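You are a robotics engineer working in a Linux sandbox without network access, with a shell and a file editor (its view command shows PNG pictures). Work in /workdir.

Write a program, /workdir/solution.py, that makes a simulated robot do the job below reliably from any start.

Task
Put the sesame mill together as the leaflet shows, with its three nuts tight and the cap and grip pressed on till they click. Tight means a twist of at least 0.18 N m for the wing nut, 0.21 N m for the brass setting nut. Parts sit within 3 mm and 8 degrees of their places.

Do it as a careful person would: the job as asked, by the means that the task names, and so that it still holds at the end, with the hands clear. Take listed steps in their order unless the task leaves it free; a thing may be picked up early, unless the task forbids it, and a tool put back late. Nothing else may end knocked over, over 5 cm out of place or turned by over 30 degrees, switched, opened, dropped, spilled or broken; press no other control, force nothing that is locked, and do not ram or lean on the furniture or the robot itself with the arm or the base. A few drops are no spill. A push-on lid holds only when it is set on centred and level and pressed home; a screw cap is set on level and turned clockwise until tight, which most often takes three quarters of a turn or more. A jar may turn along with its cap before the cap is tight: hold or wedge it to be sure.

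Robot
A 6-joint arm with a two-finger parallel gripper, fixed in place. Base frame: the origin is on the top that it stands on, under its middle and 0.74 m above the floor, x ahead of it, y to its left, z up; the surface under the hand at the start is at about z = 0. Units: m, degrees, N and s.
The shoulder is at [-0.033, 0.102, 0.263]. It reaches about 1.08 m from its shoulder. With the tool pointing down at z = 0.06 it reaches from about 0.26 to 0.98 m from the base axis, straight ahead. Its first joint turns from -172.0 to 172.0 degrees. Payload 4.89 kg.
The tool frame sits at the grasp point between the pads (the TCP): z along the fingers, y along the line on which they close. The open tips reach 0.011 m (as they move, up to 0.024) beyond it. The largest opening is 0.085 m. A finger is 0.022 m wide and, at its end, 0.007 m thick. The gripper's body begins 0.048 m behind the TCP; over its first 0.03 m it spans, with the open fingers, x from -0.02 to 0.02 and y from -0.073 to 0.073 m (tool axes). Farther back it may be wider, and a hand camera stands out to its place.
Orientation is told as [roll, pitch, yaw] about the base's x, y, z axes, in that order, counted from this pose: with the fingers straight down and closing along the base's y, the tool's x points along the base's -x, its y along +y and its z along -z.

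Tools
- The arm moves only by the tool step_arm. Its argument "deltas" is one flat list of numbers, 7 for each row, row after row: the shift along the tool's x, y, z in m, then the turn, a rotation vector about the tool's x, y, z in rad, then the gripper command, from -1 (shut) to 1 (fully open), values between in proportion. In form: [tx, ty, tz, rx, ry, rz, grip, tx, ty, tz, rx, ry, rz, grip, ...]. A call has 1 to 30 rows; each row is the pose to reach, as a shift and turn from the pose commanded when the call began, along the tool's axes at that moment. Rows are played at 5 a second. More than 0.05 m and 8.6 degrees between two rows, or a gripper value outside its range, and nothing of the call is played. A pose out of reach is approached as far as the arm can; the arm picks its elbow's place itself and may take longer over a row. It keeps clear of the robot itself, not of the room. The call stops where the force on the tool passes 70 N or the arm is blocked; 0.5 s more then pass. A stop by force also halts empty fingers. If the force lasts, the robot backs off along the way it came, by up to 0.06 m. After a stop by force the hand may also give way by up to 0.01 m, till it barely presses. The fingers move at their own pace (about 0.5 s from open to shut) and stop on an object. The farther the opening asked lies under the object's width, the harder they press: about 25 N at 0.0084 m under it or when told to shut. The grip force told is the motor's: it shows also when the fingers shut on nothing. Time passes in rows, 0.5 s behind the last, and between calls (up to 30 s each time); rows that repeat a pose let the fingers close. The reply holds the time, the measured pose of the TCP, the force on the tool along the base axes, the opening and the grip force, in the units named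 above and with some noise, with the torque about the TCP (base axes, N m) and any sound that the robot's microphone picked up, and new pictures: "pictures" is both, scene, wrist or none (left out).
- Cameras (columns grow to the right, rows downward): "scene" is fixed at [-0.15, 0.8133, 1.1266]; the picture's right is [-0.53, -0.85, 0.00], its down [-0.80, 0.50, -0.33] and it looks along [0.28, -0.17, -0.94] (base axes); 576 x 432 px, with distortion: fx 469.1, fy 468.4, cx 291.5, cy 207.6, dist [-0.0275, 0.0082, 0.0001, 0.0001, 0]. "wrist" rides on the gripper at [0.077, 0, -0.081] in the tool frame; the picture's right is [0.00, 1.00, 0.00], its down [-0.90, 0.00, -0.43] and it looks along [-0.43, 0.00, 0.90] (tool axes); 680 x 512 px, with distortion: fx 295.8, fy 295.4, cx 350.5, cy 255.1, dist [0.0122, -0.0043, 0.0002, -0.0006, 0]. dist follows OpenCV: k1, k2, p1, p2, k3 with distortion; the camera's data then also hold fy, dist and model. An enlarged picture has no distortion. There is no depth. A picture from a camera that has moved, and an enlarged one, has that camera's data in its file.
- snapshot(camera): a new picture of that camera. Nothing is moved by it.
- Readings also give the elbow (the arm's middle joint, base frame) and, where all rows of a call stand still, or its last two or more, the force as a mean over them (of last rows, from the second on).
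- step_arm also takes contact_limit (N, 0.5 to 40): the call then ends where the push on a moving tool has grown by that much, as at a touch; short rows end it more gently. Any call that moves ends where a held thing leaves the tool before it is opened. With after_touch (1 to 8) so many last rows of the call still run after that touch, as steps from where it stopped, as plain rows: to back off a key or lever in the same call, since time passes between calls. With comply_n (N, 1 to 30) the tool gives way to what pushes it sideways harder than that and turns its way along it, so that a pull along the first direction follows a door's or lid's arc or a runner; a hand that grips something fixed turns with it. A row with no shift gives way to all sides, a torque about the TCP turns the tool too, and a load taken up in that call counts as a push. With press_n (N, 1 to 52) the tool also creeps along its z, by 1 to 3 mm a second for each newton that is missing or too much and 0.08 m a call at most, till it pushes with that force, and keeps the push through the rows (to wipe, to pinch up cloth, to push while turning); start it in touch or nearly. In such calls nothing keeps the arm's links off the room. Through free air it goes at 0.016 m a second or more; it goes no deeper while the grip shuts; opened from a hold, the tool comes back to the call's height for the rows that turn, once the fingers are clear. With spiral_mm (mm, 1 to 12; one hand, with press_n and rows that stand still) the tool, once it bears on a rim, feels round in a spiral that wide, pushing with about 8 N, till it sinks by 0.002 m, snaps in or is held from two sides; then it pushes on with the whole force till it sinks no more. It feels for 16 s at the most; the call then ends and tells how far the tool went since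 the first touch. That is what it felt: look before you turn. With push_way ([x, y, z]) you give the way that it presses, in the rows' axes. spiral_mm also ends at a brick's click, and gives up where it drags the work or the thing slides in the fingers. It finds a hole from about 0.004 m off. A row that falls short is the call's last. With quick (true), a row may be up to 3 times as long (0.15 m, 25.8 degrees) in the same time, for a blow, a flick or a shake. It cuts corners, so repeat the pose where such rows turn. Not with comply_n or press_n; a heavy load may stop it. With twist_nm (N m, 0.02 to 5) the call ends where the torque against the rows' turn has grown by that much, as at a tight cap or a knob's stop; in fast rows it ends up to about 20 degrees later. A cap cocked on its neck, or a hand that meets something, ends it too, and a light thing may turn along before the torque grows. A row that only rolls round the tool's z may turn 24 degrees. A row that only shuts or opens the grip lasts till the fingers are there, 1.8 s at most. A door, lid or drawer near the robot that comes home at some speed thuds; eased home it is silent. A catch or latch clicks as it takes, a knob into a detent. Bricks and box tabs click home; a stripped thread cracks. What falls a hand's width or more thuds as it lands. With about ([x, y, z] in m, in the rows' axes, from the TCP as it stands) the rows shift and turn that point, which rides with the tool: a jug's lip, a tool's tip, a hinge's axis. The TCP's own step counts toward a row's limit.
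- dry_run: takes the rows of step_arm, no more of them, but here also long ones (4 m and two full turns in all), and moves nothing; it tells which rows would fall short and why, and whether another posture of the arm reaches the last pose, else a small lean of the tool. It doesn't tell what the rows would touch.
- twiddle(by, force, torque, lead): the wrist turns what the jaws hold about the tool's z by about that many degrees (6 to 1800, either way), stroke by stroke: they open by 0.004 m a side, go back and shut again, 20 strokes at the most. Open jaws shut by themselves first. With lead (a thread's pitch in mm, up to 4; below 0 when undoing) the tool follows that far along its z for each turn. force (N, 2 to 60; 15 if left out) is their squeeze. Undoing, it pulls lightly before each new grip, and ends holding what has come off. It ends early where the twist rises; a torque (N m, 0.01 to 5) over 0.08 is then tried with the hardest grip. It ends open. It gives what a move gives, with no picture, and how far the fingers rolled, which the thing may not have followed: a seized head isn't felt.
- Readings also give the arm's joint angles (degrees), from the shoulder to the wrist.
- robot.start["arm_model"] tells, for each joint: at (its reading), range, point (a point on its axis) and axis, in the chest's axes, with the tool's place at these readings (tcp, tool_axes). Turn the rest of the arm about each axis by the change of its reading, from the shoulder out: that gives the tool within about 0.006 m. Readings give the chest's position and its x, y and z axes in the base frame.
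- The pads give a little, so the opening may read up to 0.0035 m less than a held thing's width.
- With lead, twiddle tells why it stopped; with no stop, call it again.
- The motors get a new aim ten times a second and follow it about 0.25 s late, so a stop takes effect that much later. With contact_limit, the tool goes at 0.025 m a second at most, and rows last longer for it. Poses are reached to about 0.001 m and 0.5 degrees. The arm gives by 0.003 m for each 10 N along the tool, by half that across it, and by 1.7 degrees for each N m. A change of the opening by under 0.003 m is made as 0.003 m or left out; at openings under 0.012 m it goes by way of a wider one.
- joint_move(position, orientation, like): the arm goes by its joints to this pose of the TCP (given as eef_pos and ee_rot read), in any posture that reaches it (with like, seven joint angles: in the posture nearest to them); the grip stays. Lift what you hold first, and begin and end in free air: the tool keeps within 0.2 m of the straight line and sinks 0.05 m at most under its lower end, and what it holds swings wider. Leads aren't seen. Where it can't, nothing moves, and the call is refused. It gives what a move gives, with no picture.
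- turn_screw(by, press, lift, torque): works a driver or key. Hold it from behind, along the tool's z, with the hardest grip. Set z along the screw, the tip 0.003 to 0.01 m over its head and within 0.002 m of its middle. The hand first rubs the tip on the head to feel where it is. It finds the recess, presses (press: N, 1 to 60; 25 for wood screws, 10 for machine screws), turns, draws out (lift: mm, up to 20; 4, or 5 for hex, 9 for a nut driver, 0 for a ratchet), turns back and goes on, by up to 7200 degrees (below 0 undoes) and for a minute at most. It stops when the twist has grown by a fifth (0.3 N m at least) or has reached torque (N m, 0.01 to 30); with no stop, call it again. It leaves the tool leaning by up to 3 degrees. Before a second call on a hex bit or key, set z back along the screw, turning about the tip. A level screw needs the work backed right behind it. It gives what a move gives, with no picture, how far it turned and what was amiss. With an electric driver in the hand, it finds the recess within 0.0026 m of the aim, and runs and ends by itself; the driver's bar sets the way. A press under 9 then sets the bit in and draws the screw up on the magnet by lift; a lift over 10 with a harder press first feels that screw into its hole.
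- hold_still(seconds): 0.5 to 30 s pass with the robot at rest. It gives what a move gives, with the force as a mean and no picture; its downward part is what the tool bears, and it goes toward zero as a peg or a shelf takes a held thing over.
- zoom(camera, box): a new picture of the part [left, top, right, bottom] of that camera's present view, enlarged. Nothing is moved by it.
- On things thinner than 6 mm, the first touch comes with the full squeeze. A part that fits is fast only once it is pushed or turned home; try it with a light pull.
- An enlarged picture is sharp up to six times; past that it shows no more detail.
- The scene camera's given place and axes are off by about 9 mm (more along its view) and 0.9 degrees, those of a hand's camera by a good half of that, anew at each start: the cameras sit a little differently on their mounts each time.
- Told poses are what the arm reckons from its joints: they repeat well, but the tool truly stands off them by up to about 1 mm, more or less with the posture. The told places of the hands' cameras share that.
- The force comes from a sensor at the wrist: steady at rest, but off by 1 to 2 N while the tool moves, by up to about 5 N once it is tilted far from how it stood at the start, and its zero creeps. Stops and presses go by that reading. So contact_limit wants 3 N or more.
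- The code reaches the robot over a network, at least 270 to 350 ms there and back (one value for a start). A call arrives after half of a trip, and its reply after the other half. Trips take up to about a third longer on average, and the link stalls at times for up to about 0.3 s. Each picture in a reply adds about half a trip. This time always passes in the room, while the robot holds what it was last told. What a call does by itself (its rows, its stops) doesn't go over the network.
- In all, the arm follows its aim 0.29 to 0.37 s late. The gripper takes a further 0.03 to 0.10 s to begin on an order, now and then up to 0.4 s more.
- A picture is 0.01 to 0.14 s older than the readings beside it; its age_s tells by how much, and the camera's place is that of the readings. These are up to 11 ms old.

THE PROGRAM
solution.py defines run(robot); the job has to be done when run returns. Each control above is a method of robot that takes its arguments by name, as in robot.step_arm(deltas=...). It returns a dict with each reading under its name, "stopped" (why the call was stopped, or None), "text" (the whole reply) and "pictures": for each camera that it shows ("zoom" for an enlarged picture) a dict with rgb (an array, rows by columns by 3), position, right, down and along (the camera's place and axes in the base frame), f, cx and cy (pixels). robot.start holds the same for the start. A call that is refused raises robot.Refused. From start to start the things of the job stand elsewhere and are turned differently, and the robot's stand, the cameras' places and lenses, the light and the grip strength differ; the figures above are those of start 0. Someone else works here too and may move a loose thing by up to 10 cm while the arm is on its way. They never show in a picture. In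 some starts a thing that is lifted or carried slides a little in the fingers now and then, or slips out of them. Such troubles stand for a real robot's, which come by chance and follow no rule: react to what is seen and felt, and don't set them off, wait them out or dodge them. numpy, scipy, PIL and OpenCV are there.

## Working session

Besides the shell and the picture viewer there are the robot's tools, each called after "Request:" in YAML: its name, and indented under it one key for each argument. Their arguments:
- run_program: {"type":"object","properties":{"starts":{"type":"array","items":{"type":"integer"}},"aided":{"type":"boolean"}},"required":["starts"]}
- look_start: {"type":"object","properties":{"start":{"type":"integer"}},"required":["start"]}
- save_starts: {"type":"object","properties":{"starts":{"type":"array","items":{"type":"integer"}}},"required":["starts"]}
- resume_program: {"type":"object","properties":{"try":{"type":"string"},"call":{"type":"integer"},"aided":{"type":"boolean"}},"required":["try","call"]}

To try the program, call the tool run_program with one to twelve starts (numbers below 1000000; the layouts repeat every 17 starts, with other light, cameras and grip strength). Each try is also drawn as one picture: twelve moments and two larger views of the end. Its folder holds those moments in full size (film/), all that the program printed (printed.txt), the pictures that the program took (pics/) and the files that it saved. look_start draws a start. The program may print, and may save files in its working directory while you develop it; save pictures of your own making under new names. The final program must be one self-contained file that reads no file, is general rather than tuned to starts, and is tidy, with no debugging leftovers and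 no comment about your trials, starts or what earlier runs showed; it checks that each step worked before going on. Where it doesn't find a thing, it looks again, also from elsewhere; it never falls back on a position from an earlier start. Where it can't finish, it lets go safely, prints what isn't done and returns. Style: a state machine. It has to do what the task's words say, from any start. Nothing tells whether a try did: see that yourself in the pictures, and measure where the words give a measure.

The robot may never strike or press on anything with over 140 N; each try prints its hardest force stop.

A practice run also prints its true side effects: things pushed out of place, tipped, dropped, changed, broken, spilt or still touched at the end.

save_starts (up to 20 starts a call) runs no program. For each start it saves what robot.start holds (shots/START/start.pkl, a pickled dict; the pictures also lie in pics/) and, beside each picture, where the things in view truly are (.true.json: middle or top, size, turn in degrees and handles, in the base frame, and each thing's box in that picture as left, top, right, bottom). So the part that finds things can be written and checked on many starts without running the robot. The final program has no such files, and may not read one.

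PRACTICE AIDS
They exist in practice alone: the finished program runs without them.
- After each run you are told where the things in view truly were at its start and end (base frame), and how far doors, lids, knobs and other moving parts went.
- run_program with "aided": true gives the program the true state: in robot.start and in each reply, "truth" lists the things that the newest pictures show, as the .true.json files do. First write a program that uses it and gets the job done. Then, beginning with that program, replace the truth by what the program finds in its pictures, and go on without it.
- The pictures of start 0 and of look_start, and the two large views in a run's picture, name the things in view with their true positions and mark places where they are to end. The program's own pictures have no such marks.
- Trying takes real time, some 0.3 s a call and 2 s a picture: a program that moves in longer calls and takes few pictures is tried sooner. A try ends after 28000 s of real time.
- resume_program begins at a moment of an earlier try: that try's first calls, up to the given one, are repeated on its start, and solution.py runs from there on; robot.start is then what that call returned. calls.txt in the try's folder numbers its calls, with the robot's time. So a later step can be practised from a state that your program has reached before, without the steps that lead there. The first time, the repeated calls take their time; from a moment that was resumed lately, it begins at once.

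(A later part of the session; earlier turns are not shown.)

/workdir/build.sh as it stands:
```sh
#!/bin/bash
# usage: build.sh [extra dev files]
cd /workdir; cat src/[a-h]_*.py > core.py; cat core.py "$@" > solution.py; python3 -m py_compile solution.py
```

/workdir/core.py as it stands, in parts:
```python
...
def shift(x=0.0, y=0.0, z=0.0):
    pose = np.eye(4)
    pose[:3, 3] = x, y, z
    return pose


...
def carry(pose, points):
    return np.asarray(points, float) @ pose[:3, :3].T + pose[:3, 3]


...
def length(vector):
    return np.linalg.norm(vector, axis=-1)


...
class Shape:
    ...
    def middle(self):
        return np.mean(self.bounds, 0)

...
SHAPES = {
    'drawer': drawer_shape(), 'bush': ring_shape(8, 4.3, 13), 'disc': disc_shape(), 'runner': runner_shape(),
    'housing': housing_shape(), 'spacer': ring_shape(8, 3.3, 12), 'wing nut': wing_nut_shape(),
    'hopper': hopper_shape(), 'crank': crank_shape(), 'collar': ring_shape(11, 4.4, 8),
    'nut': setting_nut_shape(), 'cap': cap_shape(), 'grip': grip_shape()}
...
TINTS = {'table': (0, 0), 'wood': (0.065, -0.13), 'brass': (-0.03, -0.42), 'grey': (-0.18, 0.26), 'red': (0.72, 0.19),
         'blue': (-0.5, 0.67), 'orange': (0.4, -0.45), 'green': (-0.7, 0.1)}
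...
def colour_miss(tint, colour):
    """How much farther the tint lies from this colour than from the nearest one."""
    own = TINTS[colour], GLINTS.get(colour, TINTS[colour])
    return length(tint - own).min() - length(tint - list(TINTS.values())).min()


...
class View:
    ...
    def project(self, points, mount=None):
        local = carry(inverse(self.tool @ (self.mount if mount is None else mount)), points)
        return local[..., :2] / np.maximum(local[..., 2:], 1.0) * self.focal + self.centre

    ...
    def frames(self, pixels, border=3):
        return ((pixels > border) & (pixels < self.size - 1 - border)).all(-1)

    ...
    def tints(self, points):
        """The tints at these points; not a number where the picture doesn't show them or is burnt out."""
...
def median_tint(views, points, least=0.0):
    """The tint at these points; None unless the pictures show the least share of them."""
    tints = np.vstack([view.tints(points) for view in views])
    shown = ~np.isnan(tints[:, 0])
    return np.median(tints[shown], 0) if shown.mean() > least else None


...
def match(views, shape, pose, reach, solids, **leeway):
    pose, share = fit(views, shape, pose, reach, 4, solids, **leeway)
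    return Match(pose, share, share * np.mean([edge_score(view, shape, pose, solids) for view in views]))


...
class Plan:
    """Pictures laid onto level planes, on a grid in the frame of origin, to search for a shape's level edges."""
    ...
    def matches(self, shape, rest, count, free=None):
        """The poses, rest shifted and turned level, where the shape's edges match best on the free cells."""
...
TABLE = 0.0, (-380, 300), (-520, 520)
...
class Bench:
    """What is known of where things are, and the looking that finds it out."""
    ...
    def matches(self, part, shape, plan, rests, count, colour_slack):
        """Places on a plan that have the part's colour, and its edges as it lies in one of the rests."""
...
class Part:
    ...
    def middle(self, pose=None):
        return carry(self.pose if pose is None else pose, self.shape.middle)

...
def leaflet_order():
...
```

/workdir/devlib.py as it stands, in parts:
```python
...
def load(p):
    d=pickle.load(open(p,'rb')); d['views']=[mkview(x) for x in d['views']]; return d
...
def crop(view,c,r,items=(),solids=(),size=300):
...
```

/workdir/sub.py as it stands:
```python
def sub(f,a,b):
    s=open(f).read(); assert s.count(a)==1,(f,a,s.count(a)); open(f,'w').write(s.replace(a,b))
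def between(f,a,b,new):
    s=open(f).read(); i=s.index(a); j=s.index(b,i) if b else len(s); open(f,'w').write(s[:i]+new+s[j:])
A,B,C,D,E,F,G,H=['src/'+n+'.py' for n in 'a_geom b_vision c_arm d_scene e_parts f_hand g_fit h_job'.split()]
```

```bash
cd /workdir && cat src/b_vision.py && cat devlib.py
```

```text
# ---------------------------------------------------------------- seeing

CAMERA_MOUNT = shift(76.9, 0, -81.8) @ turn(y=-25.47) @ turn(z=90)
CAMERA_SIZE, CAMERA_CENTRE, CAMERA_FOCAL = np.array([680, 512]), np.array([350.5, 255.1]), 295.8
FINE_REACHES = 1.5, 0.8, 0.5

# Tints are log(red / green) and log(blue / green), counted from those of the table.
TINTS = {'table': (0, 0), 'wood': (0.065, -0.13), 'brass': (-0.03, -0.42), 'grey': (-0.18, 0.26), 'red': (0.72, 0.19),
         'blue': (-0.5, 0.67), 'orange': (0.4, -0.45), 'green': (-0.7, 0.1)}
GLINTS = {'brass': (-0.17, -0.15)}  # the tint where a glint burns out two of the three channels


def colour_miss(tint, colour):
    """How much farther the tint lies from this colour than from the nearest one."""
    own = TINTS[colour], GLINTS.get(colour, TINTS[colour])
    return length(tint - own).min() - length(tint - list(TINTS.values())).min()


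def camera_pose(picture):
    pose = shift(*np.multiply(picture['position'], 1000))
    axes = np.array([picture['right'], picture['down'], picture['along']], float).T
    pose[:3, :3] = Rotation.from_matrix(axes).as_matrix()
    return pose


class View:
    """A picture from the hand's camera, with the pose of the tool and the opening at that moment."""

    def __init__(self, picture, tool_position, gap, mount):
        self.rgb, self.gap, self.mount = picture['rgb'], gap, mount
        self.focal, self.centre = picture['f'], np.array([picture['cx'], picture['cy']])
        self.tool = camera_pose(picture) @ inverse(CAMERA_MOUNT)
        self.tool[:3, 3] = tool_position
        self.size = np.array(self.rgb.shape[1::-1])
        self.image = cv2.GaussianBlur(np.log(self.rgb.astype(np.float32) + 20), (0, 0), 0.8)
        self._fields = {}

    @property
    def camera(self):
        return self.tool @ self.mount

    @cached_property
    def clear(self):
        """1 where the picture is not covered by the fingers."""
        clear = np.ones(self.rgb.shape[:2], np.float32)
        signs = np.array(list(product((-1, 1), repeat=3)))
        for middle, half in hand_shape(self.gap, whole=False).blocks:
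            corners = self.project(carry(self.tool, middle + signs * (half + 1.5))).clip(-5000, 5000)
            cv2.fillConvexPoly(clear, cv2.convexHull(corners.astype(np.int32)), 0.0)
        return clear

    def project(self, points, mount=None):
        local = carry(inverse(self.tool @ (self.mount if mount is None else mount)), points)
        return local[..., :2] / np.maximum(local[..., 2:], 1.0) * self.focal + self.centre

    def scale(self, point):
        """Pixels to the mm at this point."""
        return self.focal / max(carry(inverse(self.camera), point)[2], 20.0)

    def frames(self, pixels, border=3):
        return ((pixels > border) & (pixels < self.size - 1 - border)).all(-1)

    def hidden(self, points, solids):
        """Which points lie out of the picture, or behind the fingers or one of the (shape, pose) solids."""
        rays = self.camera[:3, 3] - points
        steps = np.r_[np.arange(1, 12), np.arange(12, 40, 2), np.arange(40, 260, 4)]
        steps = np.minimum(steps[None, :], 0.9 * length(rays)[:, None])
        samples = points[:, None] + (rays / length(rays)[:, None])[:, None] * steps[..., None]
        hidden = ~self.frames(self.project(points))
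        for shape, pose in [(hand_shape(self.gap, whole=False), self.tool), *solids]:
            local = carry(inverse(pose), samples)
            low, high = shape.bounds
            near = ((local > low) & (local < high)).all(-1)
            inside = np.zeros_like(near)
            inside[near] = shape.contains(local[near], 0.45)
            hidden |= inside.any(1)
        return hidden

    def edges(self, shape, pose, solids=()):
        """The shape's edge points that show here (own frame), and their unit normals in the picture."""
        points, tangents = shape.edges(carry(inverse(pose), self.camera[:3, 3]))
        shown = ~self.hidden(carry(pose, points), [(shape, pose), *solids])
        points, tangents = points[shown], tangents[shown]
        along = self.project(carry(pose, points + 0.1 * tangents)) - self.project(carry(pose, points))
        return points, along[:, ::-1] * (-1, 1) / (length(along)[:, None] + 1e-9)

    def field(self, blur):
        blur = round(max(blur, 0.5) * 2) / 2
        if blur not in self._fields:
            self._fields[blur] = edge_field(self.image, blur)
        return self._fields[blur]

    def nearest_edges(self, pixels, normals, reach):
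        """For each pixel the best edge within reach along its normal: how far off it is, and its strength."""
        offsets = np.arange(-np.ceil(reach) - 1.5, np.ceil(reach) + 1.6, 0.5)
        along = normals[:, ::-1] * (-1, 1)
        grid = (pixels[:, None, None] + normals[:, None, None] * offsets[None, :, None, None]
                + along[:, None, None] * np.array([-1.5, 0, 1.5])[None, None, :, None])
        grid = grid.reshape(len(pixels), -1, 2).astype(np.float32)
        values = cv2.remap(self.image, grid[..., 0], grid[..., 1], cv2.INTER_CUBIC, borderMode=cv2.BORDER_REPLICATE)
        values = values.reshape(len(pixels), len(offsets), 3, 3).mean(2)
        slope = length(values[:, 2:] - values[:, :-2])
        before, here, after, offsets = slope[:, :-2], slope[:, 1:-1], slope[:, 2:], offsets[2:-2]
        peaks = np.where((here >= before) & (here > after), here, 0)
        best = np.argmax(np.sqrt(peaks) * np.exp(-0.8 * (offsets / reach) ** 2), 1)
        rows = np.arange(len(pixels))
        a, b, c = before[rows, best], here[rows, best], after[rows, best]
        return offsets[best] + np.clip(0.25 * (a - c) / np.minimum(a - 2 * b + c, -1e-9), -0.5, 0.5), peaks[rows, best]

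    def tints(self, points):
        """The tints at these points; not a number where the picture doesn't show them or is burnt out."""
        pixels = self.project(points)
        x, y = np.moveaxis(np.round(pixels).astype(int).clip(0, self.size - 1), -1, 0)
        logs = np.log(self.rgb[y, x] + 8.0)
        shown = self.frames(pixels) & (self.clear[y, x] > 0) & (self.rgb[y, x].max(-1) < 252)
        return np.where(shown[..., None], logs[..., ::2] - logs[..., 1:2], np.nan)


def median_tint(views, points, least=0.0):
    """The tint at these points; None unless the pictures show the least share of them."""
    tints = np.vstack([view.tints(points) for view in views])
    shown = ~np.isnan(tints[:, 0])
    return np.median(tints[shown], 0) if shown.mean() > least else None


def edge_field(image, blur):
    """For each pixel, how surely an edge runs there, times the cosine and sine of twice its normal's angle."""
    dx = cv2.Sobel(image, cv2.CV_32F, 1, 0, scale=1 / 8)
    dy = cv2.Sobel(image, cv2.CV_32F, 0, 1, scale=1 / 8)
    xx, yy, xy = (np.einsum('ijk,ijk->ij', a, b) for a, b in ((dx, dx), (dy, dy), (dx, dy)))
    field = np.dstack([xx - yy, 2 * xy]) / (xx + yy + 0.05 ** 2)[..., None]
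    return cv2.GaussianBlur(field, (0, 0), blur)


def doubled(normals):
    return np.c_[normals[:, 0] ** 2 - normals[:, 1] ** 2, 2 * normals[:, 0] * normals[:, 1]]


def scan(views, shape, pose, reach, turns=(0,), solids=(), axes=None):
    """The pose whose edges match best on a grid of shifts along two axes (level ones if left out) and of turns."""
    axes = np.eye(3)[:2] if axes is None else np.array(axes)
    step = max(reach / 16, 0.4)
    grid = np.arange(-reach, reach + step / 2, step)
    shifts = np.stack(np.meshgrid(grid, grid), -1).reshape(-1, 2) @ axes
    best, best_score = pose, -np.inf
    for angle in turns:
        turned, total, count = turned_about(pose[:3, 3], 0, 0, angle) @ pose, np.zeros(len(shifts)), 0
        for view in views:
            points, normals = view.edges(shape, turned, solids)
            pixels = view.project(carry(turned, points)[None] + shifts[:, None]).astype(np.float32)
            if len(points):
                field = view.field(0.6 * step * view.scale(pose[:3, 3]))
                found = cv2.remap(field, pixels[..., 0], pixels[..., 1], cv2.INTER_LINEAR)
                total, count = total + np.einsum('ijk,jk->i', found, doubled(normals)), count + len(points)
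        if total.max() / max(count, 30) > best_score:
            best, best_score = shift(*shifts[total.argmax()]) @ turned, total.max() / max(count, 30)
    return best


def edge_score(view, shape, pose, solids):
    """How well the shape's edges match the picture in this pose."""
    points, normals = view.edges(shape, pose, solids)
    x, y = np.round(view.project(carry(pose, points))).astype(int).T
    return np.sum(view.field(0.4 * view.scale(pose[:3, 3]))[y, x] * doubled(normals)) / max(len(points), 30)


def refine(views, shape, model, leeway, reaches=FINE_REACHES, solids=()):
    """Fits a model's numbers to the shape's edges, and tells the share of edge points that then lie on an edge.

    model(numbers) gives the shape's pose and the camera's mount (None: as it is); the numbers start at 0
    and are expected to stay within their leeway.
    """
    numbers, leeway, share = np.zeros(len(leeway)), np.array(leeway, float), 0.0
    for reach in reaches:
        pose, mount = model(numbers)
        pairs, expected = [], 0
        for view in views:
            points, normals = view.edges(shape, pose, solids)
            if len(points):
                pixels, scale = view.project(carry(pose, points), mount), view.scale(pose[:3, 3])
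                offsets, strength = view.nearest_edges(pixels, normals, max(reach * scale, 1.5))
                good, spread = strength > 0.025, max(reach * scale / 3, 0.5)
                targets = pixels + normals * offsets[:, None]
                pairs.append((view, points[good], targets[good], normals[good] / spread))
                expected += len(points)
        if sum(len(pair[1]) for pair in pairs) < 12:
            return numbers, 0.0

        def misses(trial):
            pose, mount = model(trial)
            return np.concatenate([((view.project(carry(pose, points), mount) - targets) * normals).sum(1)
                                   for view, points, targets, normals in pairs])

        def residuals(trial):
            miss = misses(trial)
            return np.r_[np.sign(miss) * np.sqrt(np.log1p(miss ** 2)), trial / leeway]

        numbers = least_squares(residuals, numbers, max_nfev=12, xtol=1e-4, ftol=1e-4).x
        share = np.sum(np.abs(misses(numbers)) < 1.8) / expected
    return numbers, share


def yaw_period(shape, pose):
    """The turn about the vertical after which the shape looks the same in this pose; 0 if it always does."""
    return shape.period if abs(pose[2, 2]) > 0.97 else 360


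def fit(views, shape, pose, reach, twist=0, solids=(), rise=0.01, sway=0.01):
    """Where a thing lies near pose, and how well it matches there.

    It is sought within reach and twist, and may stand higher or lower by about rise, and tilt by about sway.
    """
    period = yaw_period(shape, pose)
    pose = scan(views, shape, pose, reach, np.linspace(-twist, twist, twist + 1) if period else (0,), solids)

    def model(n):
        return shift(*n[:3]) @ turned_about(carry(pose, shape.middle), *n[3:]) @ pose, None

    leeway = 3, 3, rise, sway, sway, 10 if period else 0.01
    numbers, share = refine(views, shape, model, leeway, (5, 3.5, 2.3) * (sway > 1) + FINE_REACHES, solids)
    return model(numbers)[0], share


class Match(NamedTuple):
    """How well a thing in this pose fits some pictures: merit counts the strength of the edges as well."""
    pose: np.ndarray
    share: float
    merit: float


def match(views, shape, pose, reach, solids, **leeway):
    pose, share = fit(views, shape, pose, reach, 4, solids, **leeway)
    return Match(pose, share, share * np.mean([edge_score(view, shape, pose, solids) for view in views]))


def best_first(matches):
    return sorted(matches, key=lambda found: -found.merit)


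class Plan:
    """Pictures laid onto level planes, on a grid in the frame of origin, to search for a shape's level edges."""

    def __init__(self, views, origin, x_range, y_range, cell=1.0, margin=0.0):
        self.views, self.origin, self.cell = views, origin, cell
        self.xs, self.ys = (np.arange(low - margin, high + margin, cell) for low, high in (x_range, y_range))
        self.within = np.outer(self.ys == self.ys.clip(*y_range), self.xs == self.xs.clip(*x_range))
        self._layers = {}

    def free_cells(self, solids):
        """The cells within the ranges where none of the (shape, pose) solids stands."""
        covered, size = np.zeros(self.within.shape, np.uint8), round(9 / self.cell)
        for shape, pose in solids:
            points = carry(inverse(self.origin) @ pose, shape.cloud)
            cells = (points[np.abs(points[:, 2] - 16) < 15, :2] - (self.xs[0], self.ys[0])) / self.cell
            for x, y in np.unique(np.round(cells).astype(int), axis=0):
                cv2.circle(covered, (int(x), int(y)), size // 4, 1, -1)
        covered = cv2.morphologyEx(covered, cv2.MORPH_CLOSE, np.ones((size, size)))
        outlines, _ = cv2.findContours(covered, cv2.RETR_EXTERNAL, cv2.CHAIN_APPROX_SIMPLE)
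        return self.within & (cv2.drawContours(covered, outlines, -1, 1, -1) == 0)

    def warp(self, view, image, z):
        lens = np.array([[view.focal, 0, view.centre[0]], [0, view.focal, view.centre[1]], [0, 0, 1]])
        grid = np.array([[self.cell, 0, self.xs[0]], [0, self.cell, self.ys[0]], [0, 0, z], [0, 0, 1]])
        mapping = lens @ (inverse(view.camera) @ self.origin)[:3] @ grid
        return cv2.warpPerspective(image, mapping, (len(self.xs), len(self.ys)),
                                   flags=cv2.INTER_LINEAR | cv2.WARP_INVERSE_MAP)

    def layer(self, z):
        """The edge field at this height, as a mean over the pictures that show each cell."""
        if z not in self._layers:
            total, count = 0.0, 0.0
            for view in self.views:
                shown = cv2.erode(self.warp(view, view.clear, z), np.ones((5, 5))) > 0.99
                total = total + edge_field(self.warp(view, view.image, z), 0.7) * shown[..., None]
                count = count + shown
            self._layers[z] = total / np.maximum(count, 1)[..., None].astype(np.float32)
        return self._layers[z]

    def matches(self, shape, rest, count, free=None):
        """The poses, rest shifted and turned level, where the shape's edges match best on the free cells."""
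        rest = shift(*-carry(rest, shape.middle)[:2]) @ rest
        (points, tangents), period = shape.from_above(rest), yaw_period(shape, rest)
        radius = length(points[:, :2]).max()
        pool = int(np.clip(radius / self.cell / 14, 1, 8))
        cell, heights = self.cell * pool, 2 * np.round(points[:, 2] / 2)
        half, steps = int(radius / cell) + 2, int(np.ceil(np.radians(period) * radius / (1.5 * cell))) or 1
        layers = {z: np.pad(cv2.blur(self.layer(z), (pool | 1, pool | 1))[::pool, ::pool] * (pool | 1) ** 0.6,
                            ((half, half), (half, half), (0, 0))).transpose(2, 0, 1).copy() for z in set(heights)}
        xs, ys = self.xs[::pool], self.ys[::pool]
        best, best_yaw = np.full((len(ys), len(xs)), -1.0, np.float32), np.zeros((len(ys), len(xs)))
        for yaw in np.arange(steps) * period / steps:
            cells = np.round(carry(turn(z=yaw), points)[:, :2] / cell).astype(int) + half
            score = np.zeros_like(best)
            for (x, y), z, weights in zip(cells, heights, -doubled(carry(turn(z=yaw), tangents)) / len(points)):
                for layer, weight in zip(layers[z], weights):
                    cv2.scaleAdd(layer[y:y + len(ys), x:x + len(xs)], weight, score, score)
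            best_yaw[score > best] = yaw
            best = np.maximum(best, score)
        if free is not None:
            best[~free[::pool, ::pool]] = -1
        found = []
        while len(found) < count and best.max() > 0.03:
            y, x = np.unravel_index(best.argmax(), best.shape)
            found.append(self.origin @ upright(xs[x], ys[y], 0, best_yaw[y, x]) @ rest)
            cv2.circle(best, (int(x), int(y)), int(max(10, radius / 3) / cell), -1.0, -1)
        return found
import pickle, numpy as np, cv2
from core import *
import core
np.set_printoptions(suppress=True,precision=2,linewidth=160)
def mkview(d):
    v=View.__new__(View); v.rgb=d['rgb'] if d['rgb'].ndim==3 else cv2.imdecode(d['rgb'],1); v.gap=d['gap']; v.mount=d['mount']; v.focal=d['focal']; v.centre=d['centre']; v.tool=d['tool']
    v.size=np.array(v.rgb.shape[1::-1]); v.image=cv2.GaussianBlur(np.log(v.rgb.astype(np.float32)+20),(0,0),0.8); v._fields={}
    return v
def load(p):
    d=pickle.load(open(p,'rb')); d['views']=[mkview(x) for x in d['views']]; return d
def draw(view,items,solids=(),s=1):
    im=cv2.resize(view.rgb[...,::-1],None,fx=s,fy=s,interpolation=cv2.INTER_CUBIC).copy()
    for sh,po in items:
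        p,n=view.edges(sh,po,solids)
        for q in view.project(carry(po,p)):
            cv2.circle(im,(int(round((q[0]+.5)*s-.5)),int(round((q[1]+.5)*s-.5))),1,(255,0,255),-1)
    return im
KIND={'meal drawer':'drawer','short brass bush':'bush','lower grinding disc':'disc','mill runner':'runner','mill housing':'housing','white spacer':'spacer','wing nut':'wing nut','steel hopper':'hopper','mill crank':'crank','blue collar':'collar','brass setting nut':'nut','axle cap':'cap','crank grip':'grip'}
def true_pose(t):
    k=KIND[t['name']]; c=np.array(t['centre'])*1000; p=upright(c[0],c[1],0,t['yaw'])
    if k=='drawer': p=p@turn(z=90)@shift(x=12)
    if k=='crank': p=p@shift(x=-34.3)
    return k,p
def crop(view,c,r,items=(),solids=(),size=300):
    q=view.project(c); h=r*view.scale(c); s=size/(2*h)
    A=np.array([[s,0,size/2-s*q[0]],[0,s,size/2-s*q[1]]])
    im=cv2.warpAffine(view.rgb[...,::-1].copy(),A,(size,size),flags=cv2.INTER_CUBIC)
    for sh,po in items:
        p,n=view.edges(sh,po,solids)
        for u in view.project(carry(po,p)):
            u=A@(*u,1); cv2.circle(im,(int(round(u[0])),int(round(u[1]))),1,(255,0,255),-1)
    return im
class FA:
    aim=hand_at((250,400,300),0)
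    def can_go(s,*a): return True
def job_at(run,n):
    d=pickle.load(open('/workdir/runs/%s/st/%d.pkl'%(run,n),'rb'))
    j=Job.__new__(Job); j.arm=FA(); j.bench=Bench(j.arm,leaflet_order()); vars(j.bench).update(d['bench']); j.hand=Hand(j.arm,j.bench)
    for p,v in zip(j.bench.parts,d['parts']): vars(p).update(v)
    j.part=j.bench.parts[d['part']]; return j
```

View /workdir/runs/038_start11/d269_examine_nut.jpg

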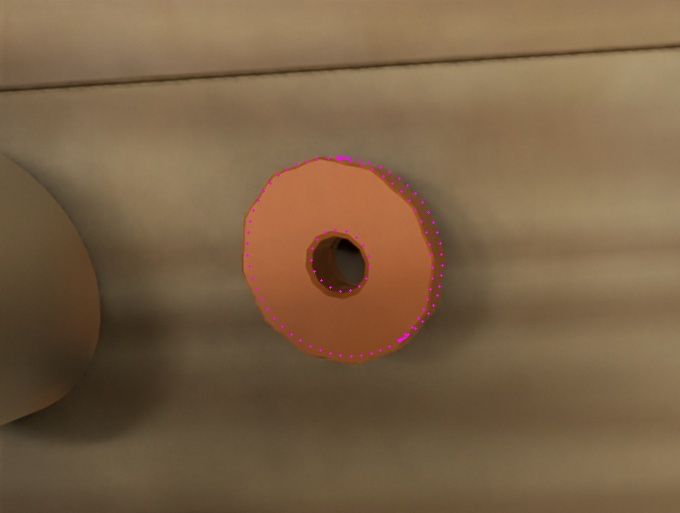

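```bash
cd /workdir && ./build.sh dev_base.py && cat > t37.py <<'EOF'
from devlib import *
import glob,sys
nut=SHAPES['nut']
rows=[]
for f in sorted(glob.glob('runs/03[48]_start*/plan0*.pkl')+glob.glob('runs/030_start*/plan0*.pkl')):
    d=load(f)
    if d['tint'] is None: continue
    # truth in printed start is not here; use run's truth listing of last picture only
    b=Bench(None,leaflet_order()); b.mill=d['mill']; b.leaflet=d['leaflet']; b.table_tint=d['tint']
    if b.leaflet is None: continue
    plan=Plan(d['views'],b.mill,*TABLE[1:]); out=[]
    for pose in plan.matches(nut,shift(),4):
        body=carry(pose,nut.body); top=body[body[:,2]>=np.quantile(body[:,2],.6)]; mid=carry(pose,nut.middle)
        views=sorted(plan.views,key=lambda v:length(v.project(mid)-v.size/2))[:3]; views=[v for v in views if v.frames(v.project(mid))]
        if not views: continue
        m=match(views,nut,pose,3,[]); t=median_tint(views,top,.4)
        if m.share>.45 and t is not None: t=t-b.table_tint; out.append('%.2f %s miss %.2f %s'%(m.share,t,colour_miss(t,'brass'),min(TINTS,key=lambda k:length(t-TINTS[k]))))
    print(f[5:],' | '.join(out),flush=True)
EOF
OMP_NUM_THREADS=1 timeout 550 python3 t37.py
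```

```text
030_start0/plan056.pkl 0.84 [ 0.05 -0.55] miss 0.00 brass | 0.71 [ 0.41 -0.46] miss 0.43 orange | 0.47 [ 0.35 -0.31] miss 0.25 orange | 0.50 [0.1  0.04] miss 0.22 table
030_start16/plan036.pkl 0.88 [ 0.   -0.51] miss 0.00 brass | 0.65 [ 0.41 -0.47] miss 0.42 orange | 0.48 [-0.02  0.06] miss 0.19 table | 0.51 [ 0.34 -0.28] miss 0.21 orange
030_start30/plan036.pkl 0.65 [ 0.41 -0.47] miss 0.42 orange | 0.92 [ 0.04 -0.55] miss 0.00 brass | 0.56 [ 0.34 -0.27] miss 0.20 orange | 0.54 [-0.19  0.28] miss 0.41 grey
030_start31/plan036.pkl 0.94 [ 0.02 -0.52] miss 0.00 brass | 0.71 [ 0.41 -0.44] miss 0.42 orange | 0.63 [ 0.33 -0.26] miss 0.19 orange | 0.53 [-0.18  0.27] miss 0.41 grey
030_start32/plan036.pkl 0.87 [ 0.04 -0.55] miss 0.00 brass | 0.60 [ 0.41 -0.47] miss 0.42 orange | 0.57 [ 0.35 -0.31] miss 0.25 orange
030_start33/plan056.pkl 0.93 [ 0.01 -0.5 ] miss 0.00 brass | 0.65 [ 0.41 -0.45] miss 0.43 orange | 0.61 [ 0.33 -0.26] miss 0.19 orange | 0.54 [-0.02  0.06] miss 0.19 table
030_start34/plan036.pkl 0.88 [ 0.05 -0.55] miss 0.00 brass | 0.65 [ 0.41 -0.45] miss 0.43 orange | 0.66 [ 0.33 -0.21] miss 0.16 orange | 0.53 [ 0.06 -0.1 ] miss 0.20 wood
030_start35/plan036.pkl 0.88 [-0.03 -0.45] miss 0.00 brass | 0.69 [ 0.41 -0.44] miss 0.42 orange | 0.57 [ 0.34 -0.26] miss 0.20 orange | 0.50 [-0.02  0.08] miss 0.19 table
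030_start36/plan036.pkl 0.93 [ 0.01 -0.51] miss 0.00 brass | 0.63 [ 0.4  -0.44] miss 0.42 orange | 0.62 [ 0.35 -0.29] miss 0.23 orange | 0.52 [-0.19  0.29] miss 0.41 grey
030_start39/plan036.pkl 0.88 [ 0.04 -0.54] miss 0.00 brass | 0.62 [ 0.4  -0.45] miss 0.43 orange | 0.58 [ 0.35 -0.27] miss 0.22 orange | 0.47 [-0.04  0.08] miss 0.17 table
030_start42/plan036.pkl 0.94 [ 0.05 -0.56] miss 0.00 brass | 0.68 [ 0.41 -0.5 ] miss 0.40 orange | 0.53 [ 0.35 -0.31] miss 0.25 orange | 0.59 [-0.18  0.27] miss 0.41 grey
030_start5/plan036.pkl 0.80 [ 0.03 -0.54] miss 0.00 brass | 0.63 [ 0.4  -0.45] miss 0.43 orange | 0.52 [ 0.34 -0.31] miss 0.24 orange | 0.48 [-0.17  0.27] miss 0.41 grey
034_start102/plan036.pkl 0.94 [ 0.04 -0.56] miss 0.00 brass | 0.68 [ 0.42 -0.46] miss 0.43 orange | 0.66 [ 0.35 -0.31] miss 0.25 orange | 0.47 [ 0.06 -0.1 ] miss 0.20 wood
034_start103/plan036.pkl 0.92 [-0.17 -0.12] miss -0.18 table | 0.60 [ 0.41 -0.48] miss 0.41 orange | 0.66 [ 0.38 -0.43] miss 0.38 orange
034_start105/plan036.pkl 0.95 [ 0.02 -0.53] miss 0.00 brass | 0.63 [ 0.41 -0.46] miss 0.43 orange | 0.56 [ 0.36 -0.33] miss 0.28 orange
034_start111/plan036.pkl 0.89 [ 0.  -0.5] miss 0.00 brass | 0.68 [ 0.41 -0.44] miss 0.43 orange | 0.57 [ 0.36 -0.34] miss 0.29 orange | 0.45 [-0.18  0.28] miss 0.41 grey
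034_start112/plan070.pkl 0.92 [ 0.04 -0.55] miss 0.00 brass | 0.80 [ 0.41 -0.45] miss 0.43 orange | 0.65 [ 0.38 -0.39] miss 0.36 orange | 0.47 [0.03 0.04] miss 0.23 table
034_start113/plan036.pkl 0.91 [ 0.05 -0.56] miss 0.00 brass | 0.64 [ 0.41 -0.47] miss 0.42 orange | 0.63 [ 0.35 -0.3 ] miss 0.24 orange | 0.52 [-0.17  0.26] miss 0.39 grey
034_start114/plan036.pkl 0.89 [ 0.02 -0.53] miss 0.00 brass | 0.60 [ 0.41 -0.46] miss 0.43 orange | 0.53 [ 0.35 -0.32] miss 0.25 orange | 0.50 [-0.18  0.27] miss 0.41 grey
034_start115/plan036.pkl 0.85 [ 0.04 -0.55] miss 0.00 brass | 0.63 [ 0.41 -0.46] miss 0.43 orange | 0.47 [ 0.38 -0.4 ] miss 0.36 orange | 0.45 [-0.18  0.27] miss 0.41 grey
034_start116/plan036.pkl 0.91 [ 0.02 -0.53] miss 0.00 brass | 0.63 [ 0.4  -0.44] miss 0.42 orange | 0.57 [ 0.38 -0.37] miss 0.33 orange | 0.60 [-0.17  0.27] miss 0.41 grey
034_start117/plan036.pkl 0.91 [ 0.04 -0.55] miss 0.00 brass | 0.65 [ 0.41 -0.46] miss 0.42 orange | 0.66 [ 0.35 -0.32] miss 0.26 orange
034_start118/plan036.pkl 0.71 [ 0.4  -0.47] miss 0.41 orange | 0.50 [-0.01  0.06] miss 0.20 table | 0.65 [ 0.37 -0.41] miss 0.36 orange
034_start119/plan036.pkl 0.93 [ 0.05 -0.55] miss 0.00 brass | 0.75 [ 0.41 -0.46] miss 0.43 orange | 0.64 [ 0.32 -0.22] miss 0.16 orange | 0.45 [ 0.06 -0.1 ] miss 0.20 wood
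038_start0/plan056.pkl 0.84 [ 0.05 -0.55] miss 0.00 brass | 0.65 [ 0.41 -0.46] miss 0.43 orange | 0.52 [ 0.35 -0.29] miss 0.23 orange | 0.47 [0.1  0.03] miss 0.22 table
038_start1/plan036.pkl 0.92 [-0.   -0.49] miss 0.00 brass | 0.73 [ 0.4  -0.42] miss 0.40 orange | 0.67 [ 0.34 -0.26] miss 0.20 orange | 0.46 [-0.04  0.08] miss 0.18 table
038_start11/plan036.pkl 0.81 [ 0.04 -0.55] miss 0.00 brass | 0.73 [ 0.41 -0.47] miss 0.42 orange | 0.46 [ 0.35 -0.31] miss 0.25 orange | 0.53 [-0.17  0.26] miss 0.40 grey
038_start12/plan036.pkl 0.93 [ 0.02 -0.56] miss 0.00 brass | 0.65 [ 0.42 -0.52] miss 0.39 orange | 0.57 [ 0.33 -0.22] miss 0.17 orange | 0.51 [-0.2   0.28] miss 0.40 grey
038_start13/plan056.pkl 0.89 [ 0.04 -0.56] miss 0.00 brass | 0.68 [ 0.41 -0.48] miss 0.41 orange | 0.54 [ 0.35 -0.3 ] miss 0.24 orange | 0.53 [-0.17  0.27] miss 0.41 grey
038_start2/plan036.pkl 0.88 [ 0.01 -0.5 ] miss 0.00 brass | 0.64 [ 0.41 -0.46] miss 0.43 orange | 0.53 [ 0.38 -0.4 ] miss 0.35 orange
038_start3/plan036.pkl 0.92 [ 0.02 -0.52] miss 0.00 brass | 0.68 [ 0.41 -0.45] miss 0.43 orange | 0.62 [ 0.35 -0.3 ] miss 0.24 orange | 0.48 [0.08 0.03] miss 0.22 table
038_start4/plan036.pkl 0.92 [-0.01 -0.49] miss 0.00 brass | 0.62 [ 0.41 -0.45] miss 0.43 orange | 0.61 [ 0.37 -0.33] miss 0.28 orange | 0.52 [-0.13  0.23] miss 0.33 grey
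038_start6/plan070.pkl 0.92 [ 0.02 -0.54] miss 0.00 brass | 0.81 [ 0.4  -0.46] miss 0.42 orange | 0.65 [ 0.31 -0.18] miss 0.17 wood
038_start7/plan036.pkl 0.77 [ 0.4  -0.45] miss 0.43 orange | 0.85 [ 0.04 -0.56] miss 0.00 brass | 0.59 [ 0.38 -0.39] miss 0.35 orange | 0.55 [0.   0.04] miss 0.22 table
038_start8/plan036.pkl 0.92 [ 0.05 -0.57] miss 0.00 brass | 0.67 [ 0.42 -0.54] miss 0.37 orange | 0.61 [ 0.32 -0.22] miss 0.16 orange | 0.58 [-0.16  0.26] miss 0.40 grey
038_start9/plan036.pkl 0.92 [ 0.01 -0.51] miss 0.00 brass | 0.65 [ 0.34 -0.27] miss 0.21 orange | 0.62 [ 0.41 -0.45] miss 0.43 orange | 0.46 [-0.18  0.27] miss 0.41 grey
```

```bash
cd /workdir && cat > t38.py <<'EOF'
from devlib import *
nut=SHAPES['nut']
for n,c in ((262,(222,123,0)),(269,(222,125,0)),(292,(87,467,0))):
    d=load('runs/038_start11/near%03d.pkl'%n); pose=shift(*c)
    body=carry(pose,nut.body); top=body[body[:,2]>=np.quantile(body[:,2],.6)]; mid=carry(pose,nut.middle)
    views=sorted(d['views'],key=lambda v:length(v.project(mid)-v.size/2))[:3]; views=[v for v in views if v.frames(v.project(mid))]
    for v in views:
        t=v.tints(top); print(n,np.mean(~np.isnan(t[:,0])),np.nanmedian(t,0)-d['tint'] if (~np.isnan(t[:,0])).any() else None)
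    print(median_tint(views,top,.4))
    cv2.imwrite('tmp/v%d.png'%n,np.hstack([crop(v,mid,30) for v in views]))
ims=[cv2.imread('tmp/v%d.png'%n) for n in (262,269,292)]; w=max(i.shape[1] for i in ims)
cv2.imwrite('tmp/v.png',np.vstack([np.pad(i,((0,0),(0,w-i.shape[1]),(0,0))) for i in ims]))
EOF
OMP_NUM_THREADS=1 python3 t38.py
```

```text
262 0.5520833333333334 [ 0.39 -0.42]
262 1.0 [ 0.28 -0.15]
[ 0.47 -0.47]
269 1.0 [ 0.36 -0.29]
269 1.0 [ 0.32 -0.16]
269 1.0 [ 0.34 -0.22]
[ 0.53 -0.54]
292 1.0 [ 0.4  -0.35]
292 1.0 [ 0.39 -0.32]
292 1.0 [ 0.42 -0.44]
[ 0.58 -0.66]
```

View /workdir/tmp/v.png

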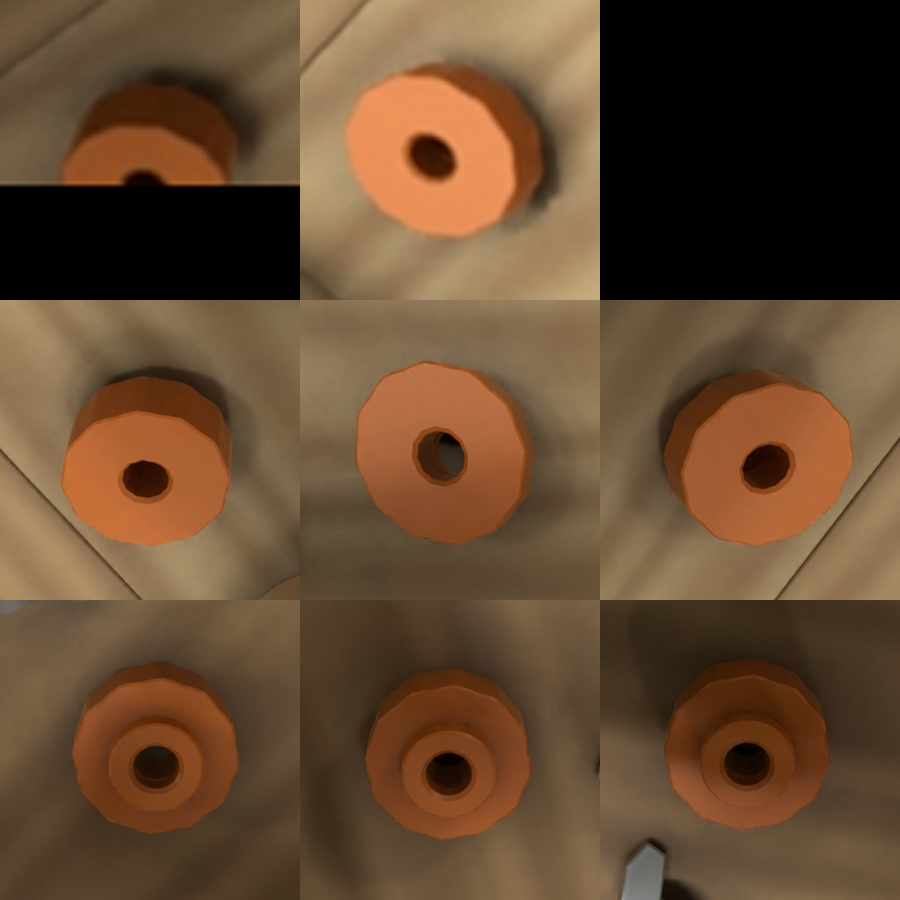

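```bash
cd /workdir && python3 - <<'EOF'
from sub import *
sub(B,"""'blue': (-0.5, 0.67), 'orange': (0.4, -0.45), 'green': (-0.7, 0.1)}""","""'blue': (-0.5, 0.67), 'orange': (0.4, -0.45), 'copper': (0.34, -0.23), 'green': (-0.7, 0.1)}""")
EOF
./build.sh dev_base.py && cat > t39.py <<'EOF'
from devlib import *
import glob,sys,re
res={}
for f in sorted(glob.glob('runs/03[048]_start*/plan0*.pkl')):
    run=f.split('/')[1]; n=int(f[-7:-4]); 
    d=load(f)
    sts=sorted(int(x.split('/')[-1][:-4]) for x in glob.glob('runs/%s/st/*.pkl'%run)); sts=[s for s in sts if s>=n]
    if d['tint'] is None or not sts: continue
    st=pickle.load(open('runs/%s/st/%d.pkl'%(run,sts[0]),'rb'))
    for p,v in zip(leaflet_order(),st['parts']):
        if v['pose'] is None or v['mounted'] or p.colour not in('wood','red','brass'): continue
        pose=v['pose']; body=carry(pose,p.shape.body); top=body[body[:,2]>=np.quantile(body[:,2],.6)]; mid=p.middle(pose)
        views=sorted(d['views'],key=lambda v:length(v.project(mid)-v.size/2))[:3]; views=[v for v in views if v.frames(v.project(mid))]
        t=median_tint(views,top,.4) if views else None
        if t is not None: t=t-d['tint']; res.setdefault(p.kind,[]).append((length(t-TINTS['copper'])-length(t-TINTS[p.colour]),*t))
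for k,v in res.items(): v=np.array(v); print(k,len(v),'worst margins',v[np.argsort(v[:,0])[:3]].ravel())
EOF
OMP_NUM_THREADS=1 timeout 550 python3 t39.py
```

```text
drawer 36 worst margins [ 0.23  0.08 -0.17  0.23  0.09 -0.15  0.24  0.08 -0.16]
bush 36 worst margins [ 0.26  0.07 -0.53  0.26  0.06 -0.55  0.26  0.06 -0.53]
housing 36 worst margins [0.48 0.66 0.22 0.48 0.66 0.22 0.49 0.66 0.23]
nut 35 worst margins [ 0.19 -0.17 -0.12  0.27  0.05 -0.57  0.28  0.05 -0.56]
cap 36 worst margins [0.42 0.62 0.21 0.48 0.68 0.17 0.49 0.69 0.17]
grip 36 worst margins [ 0.26  0.08 -0.13  0.27  0.08 -0.13  0.27  0.08 -0.12]
```

```bash
cd /workdir && cat t35.py && python3 t35.py 038 | cut -c1-220 | head -70; grep -h RESULT runs/038_*/log.txt | awk '{$1="";print}' | sort | uniq -c
```

```text
import glob,re,sys
for r in sorted(glob.glob('runs/%s_*'%sys.argv[1])):
    L=open(r+'/log.txt').read().split('\n'); R=open(r+'/replies.txt').read().split('\n'); rep={int(a.split()[0]):(a,b) for a,b in zip(R[0::2],R[1::2]) if a[:1].isdigit()}
    for l in L:
        m=re.match(r'(\d+)\s+SHIFT .*wing nut from t(90|107) (.*)',l)
        if m:
            n=int(m[1]); k=next(k for k in range(n,n+6) if "'contact_limit': 7" in rep[k][0])
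            g=lambda k,f:re.search(f+r': (\[.*?\]|[\d.]+)',rep[k][1])[1]
            print(r[9:],n,m[3][:22],'z',g(k,'eef_pos').split(',')[2],g(k,'contact_force'),'| closed',g(k+1,'eef_pos').split(',')[2],g(k+1,'finger_gap'),g(k+1,'contact_force'),'| next',g(k+2,'finger_gap'))
start0 89 w33 c10.9 pick30,-0 pu z  0.0265] [1.5, -0.3, -0.1] | closed  0.0271] 0.0332 [1.2, -0.9, 3.7] | next 0.0136
start1 80 w33 c4.5 pick-0,0 put6 z  0.0251] [-0.1, -0.5, 0.8] | closed  0.0248] 0.0133 [-0.1, -0.5, 0.9] | next 0.0133
start1 141 w33 c10.9 pick30,0 put z  0.0263] [-0.1, 0.7, 1.6] | closed  0.0267] 0.0133 [-0.2, 0.9, 1.6] | next 0.0133
start1 159 w33 c10.9 pick-30,0 pu z  0.0268] [-0.4, 0.7, 1.3] | closed  0.0267] 0.0 [-0.5, 0.4, 1.1] | next 0.0
start1 213 w33 c4.5 pick-0,-0 put z  0.0248] [-1.0, -0.6, 0.9] | closed  0.0246] 0.0041 [-0.9, -0.3, 0.9] | next 0.0041
start12 61 w33 c4.5 pick0,-0 put7 z  0.0252] [0.5, 0.1, 0.2] | closed  0.0245] 0.004 [0.0, 0.3, 0.5] | next 0.004
start12 103 w33 c4.5 pick0,0 put65 z  0.0252] [0.6, -0.4, -0.3] | closed  0.0272] 0.0131 [-0.1, -0.1, 8.5] | next 0.0131
start12 167 w33 c4.5 pick0,-0 put6 z  0.0251] [0.4, 0.2, 0.2] | closed  0.0282] 0.0131 [0.3, 0.1, 9.5] | next 0.0131
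start12 186 w33 c10.9 pick-30,-0 p z  0.0266] [0.9, -0.2, 0.6] | closed  0.0263] 0.0 [0.8, 0.2, -0.1] | next 0.0
start13 81 w18 c1.5 pick-0,-0 put z  0.0255] [-0.2, -0.8, -0.1] | closed  0.0255] 0.0189 [-0.2, -0.7, 0.0] | next 0.0189
start2 62 w18 c1.5 pick-0,-0 put z  0.0255] [0.0, -0.2, 1.0] | closed  0.0256] 0.0189 [-0.4, -0.3, 1.0] | next 0.0189
start2 85 w33 c4.5 pick-0,-0 put z  0.0252] [-0.6, -0.4, 0.7] | closed  0.0314] 0.0223 [-0.7, -1.1, 14.7] | next 0.0223
start2 103 w33 c10.9 pick-30,-0 p z  0.0262] [-1.2, 0.0, 0.9] | closed  0.0284] 0.0133 [-2.6, -1.0, 6.3] | next 0.0133
start3 69 w33 c10.9 pick30,-0 pu z  0.0261] [0.8, -0.7, 0.5] | closed  0.0268] 0.0133 [0.6, -0.5, 4.0] | next 0.0133
start3 125 w34 c3.2 pick-10,-0 pu z  0.0267] [0.3, -0.7, 0.0] | closed  0.0268] 0.0341 [-0.1, -0.3, 1.3] | next 0.0341
start3 147 w33 c4.5 pick-0,-0 put z  0.0243] [0.6, 0.1, 0.4] | closed  0.0245] 0.0335 [0.4, -0.1, 0.2] | next 0.0335
start4 59 w33 c4.5 pick0,0 put65 z  0.0249] [-0.3, 0.1, 0.3] | closed  0.0244] 0.0 [0.3, 0.2, -0.1] | next 0.0
start4 137 w33 c4.5 pick-0,0 put6 z  0.0246] [0.0, 0.0, 0.2] | closed  0.0288] 0.0132 [-1.0, -1.9, 10.7] | next 0.0132
start4 165 w33 c10.9 pick30,-0 pu z  0.0261] [-0.2, 2.6, 1.3] | closed  0.0262] 0.0 [-0.4, 2.0, 2.0] | next 0.0
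start6 96 w33 c4.5 pick0,0 put70 z  0.0247] [0.5, 0.0, 0.6] | closed  0.028] 0.0133 [-0.6, -0.7, 10.8] | next 0.0133
start6 114 w34 c3.2 pick-10,0 put z  0.024] [-0.2, 0.0, 0.5] | closed  0.0252] 0.0341 [-0.4, -0.2, 1.5] | next 0.0341
start6 135 w33 c4.5 pick0,0 put65 z  0.0245] [0.2, -0.5, 0.3] | closed  0.0276] 0.0133 [0.7, -1.3, 10.0] | next 0.0133
start6 200 w33 c4.5 pick-0,0 put6 z  0.0247] [0.4, -0.1, 0.4] | closed  0.0246] 0.0 [-0.2, -0.2, 0.2] | next 0.0
start7 121 w18 c1.5 pick-0,0 put- z  0.0251] [-0.4, -0.2, 0.2] | closed  0.0253] 0.0188 [-0.3, -0.2, 0.7] | next 0.0188
start7 142 w33 c4.5 pick-0,-0 put z  0.0243] [-0.2, -0.7, 0.7] | closed  0.0243] 0.0039 [-0.9, 0.0, 1.0] | next 0.0039
start8 61 w18 c1.5 pick0,-0 put- z  0.025] [0.4, 0.0, 0.2] | closed  0.025] 0.0188 [0.2, -0.1, 0.3] | next 0.0188
start8 84 w33 c4.5 pick0,0 put65 z  0.0242] [0.5, 0.2, 0.4] | closed  0.0242] 0.0336 [-0.9, -0.2, 5.7] | next 0.0336
start8 147 w33 c4.5 pick-0,-0 put z  0.0246] [0.7, 0.4, 0.0] | closed  0.0283] 0.0132 [0.7, -0.7, 9.1] | next 0.0132
start9 61 w33 c4.5 pick0,0 put65 z  0.0248] [-0.3, -0.4, 0.5] | closed  0.0304] 0.0136 [5.5, -1.0, 16.0] | next 0.0136
start9 79 w33 c4.5 pick-0,0 put6 z  0.0249] [-0.5, 0.0, 0.9] | closed  0.0318] 0.0217 [1.4, -1.9, 21.3] | next 0.0217
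start9 99 w33 c10.9 pick30,0 put z  0.026] [-1.3, -1.3, 1.2] | closed  0.0274] 0.0329 [-1.6, -2.2, 5.3] | next 0.0139
start9 168 w33 c10.9 pick30,-0 pu z  0.0267] [-0.9, -1.3, 2.6] | closed  0.0311] 0.0133 [-1.9, -1.7, 20.2] | next 0.0133
start9 186 w33 c4.5 pick0,0 put65 z  0.0252] [-1.1, -0.3, 0.7] | closed  0.0252] 0.0335 [-1.0, -0.3, 0.9] | next 0.0087
      1  RESULT axle cap from t139 steps 4
      1  RESULT axle cap from t90 steps 4
      1  RESULT axle cap lost while tumbling
      2  RESULT blue collar from t0 steps 0
      1  RESULT blue collar from t90 steps 4
      2  RESULT brass bush from t90 steps 4
      1  RESULT brass setting nut from t180 steps None
      1  RESULT brass setting nut lost while tumbling
      1  RESULT crank from t0 steps 0
      1  RESULT crank from t90 steps 10
      1  RESULT crank from t90 steps 4
      1  RESULT crank from t90 steps 7
      2  RESULT crank grip from t180 steps 7
      2  RESULT crank grip from t83 steps 4
      1  RESULT crank grip lost while tumbling
      1  RESULT first spacer from t90 steps 4
      3  RESULT first wing nut from t0 steps 0
      1  RESULT first wing nut from t107 steps 15
      1  RESULT first wing nut from t120 steps 4
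      1  RESULT first wing nut from t90 steps 12
      1  RESULT first wing nut from t90 steps 19
      2  RESULT first wing nut from t90 steps 4
      1  RESULT first wing nut from t90 steps 5
      1  RESULT first wing nut from t90 steps 8
      1  RESULT first wing nut from t90 steps 9
      1  RESULT hopper from t0 steps 0
      1  RESULT hopper from t8 steps 0
      2  RESULT housing from t180 steps 7
      1  RESULT lower disc from t0 steps 0
      1  RESULT lower disc from t180 steps None
      3  RESULT lower disc from t90 steps 4
      1  RESULT lower disc lost while tumbling
      1  RESULT runner from t109 steps None
      5  RESULT runner from t110 steps 4
      4  RESULT second wing nut from t120 steps 4
      1  RESULT second wing nut from t90 steps 4
      2  RESULT second wing nut from t90 steps 5
      2  RESULT second wing nut from t90 steps 8
      1  RESULT second wing nut from t90 steps 9
      1  RESULT second wing nut from t90 steps None
```

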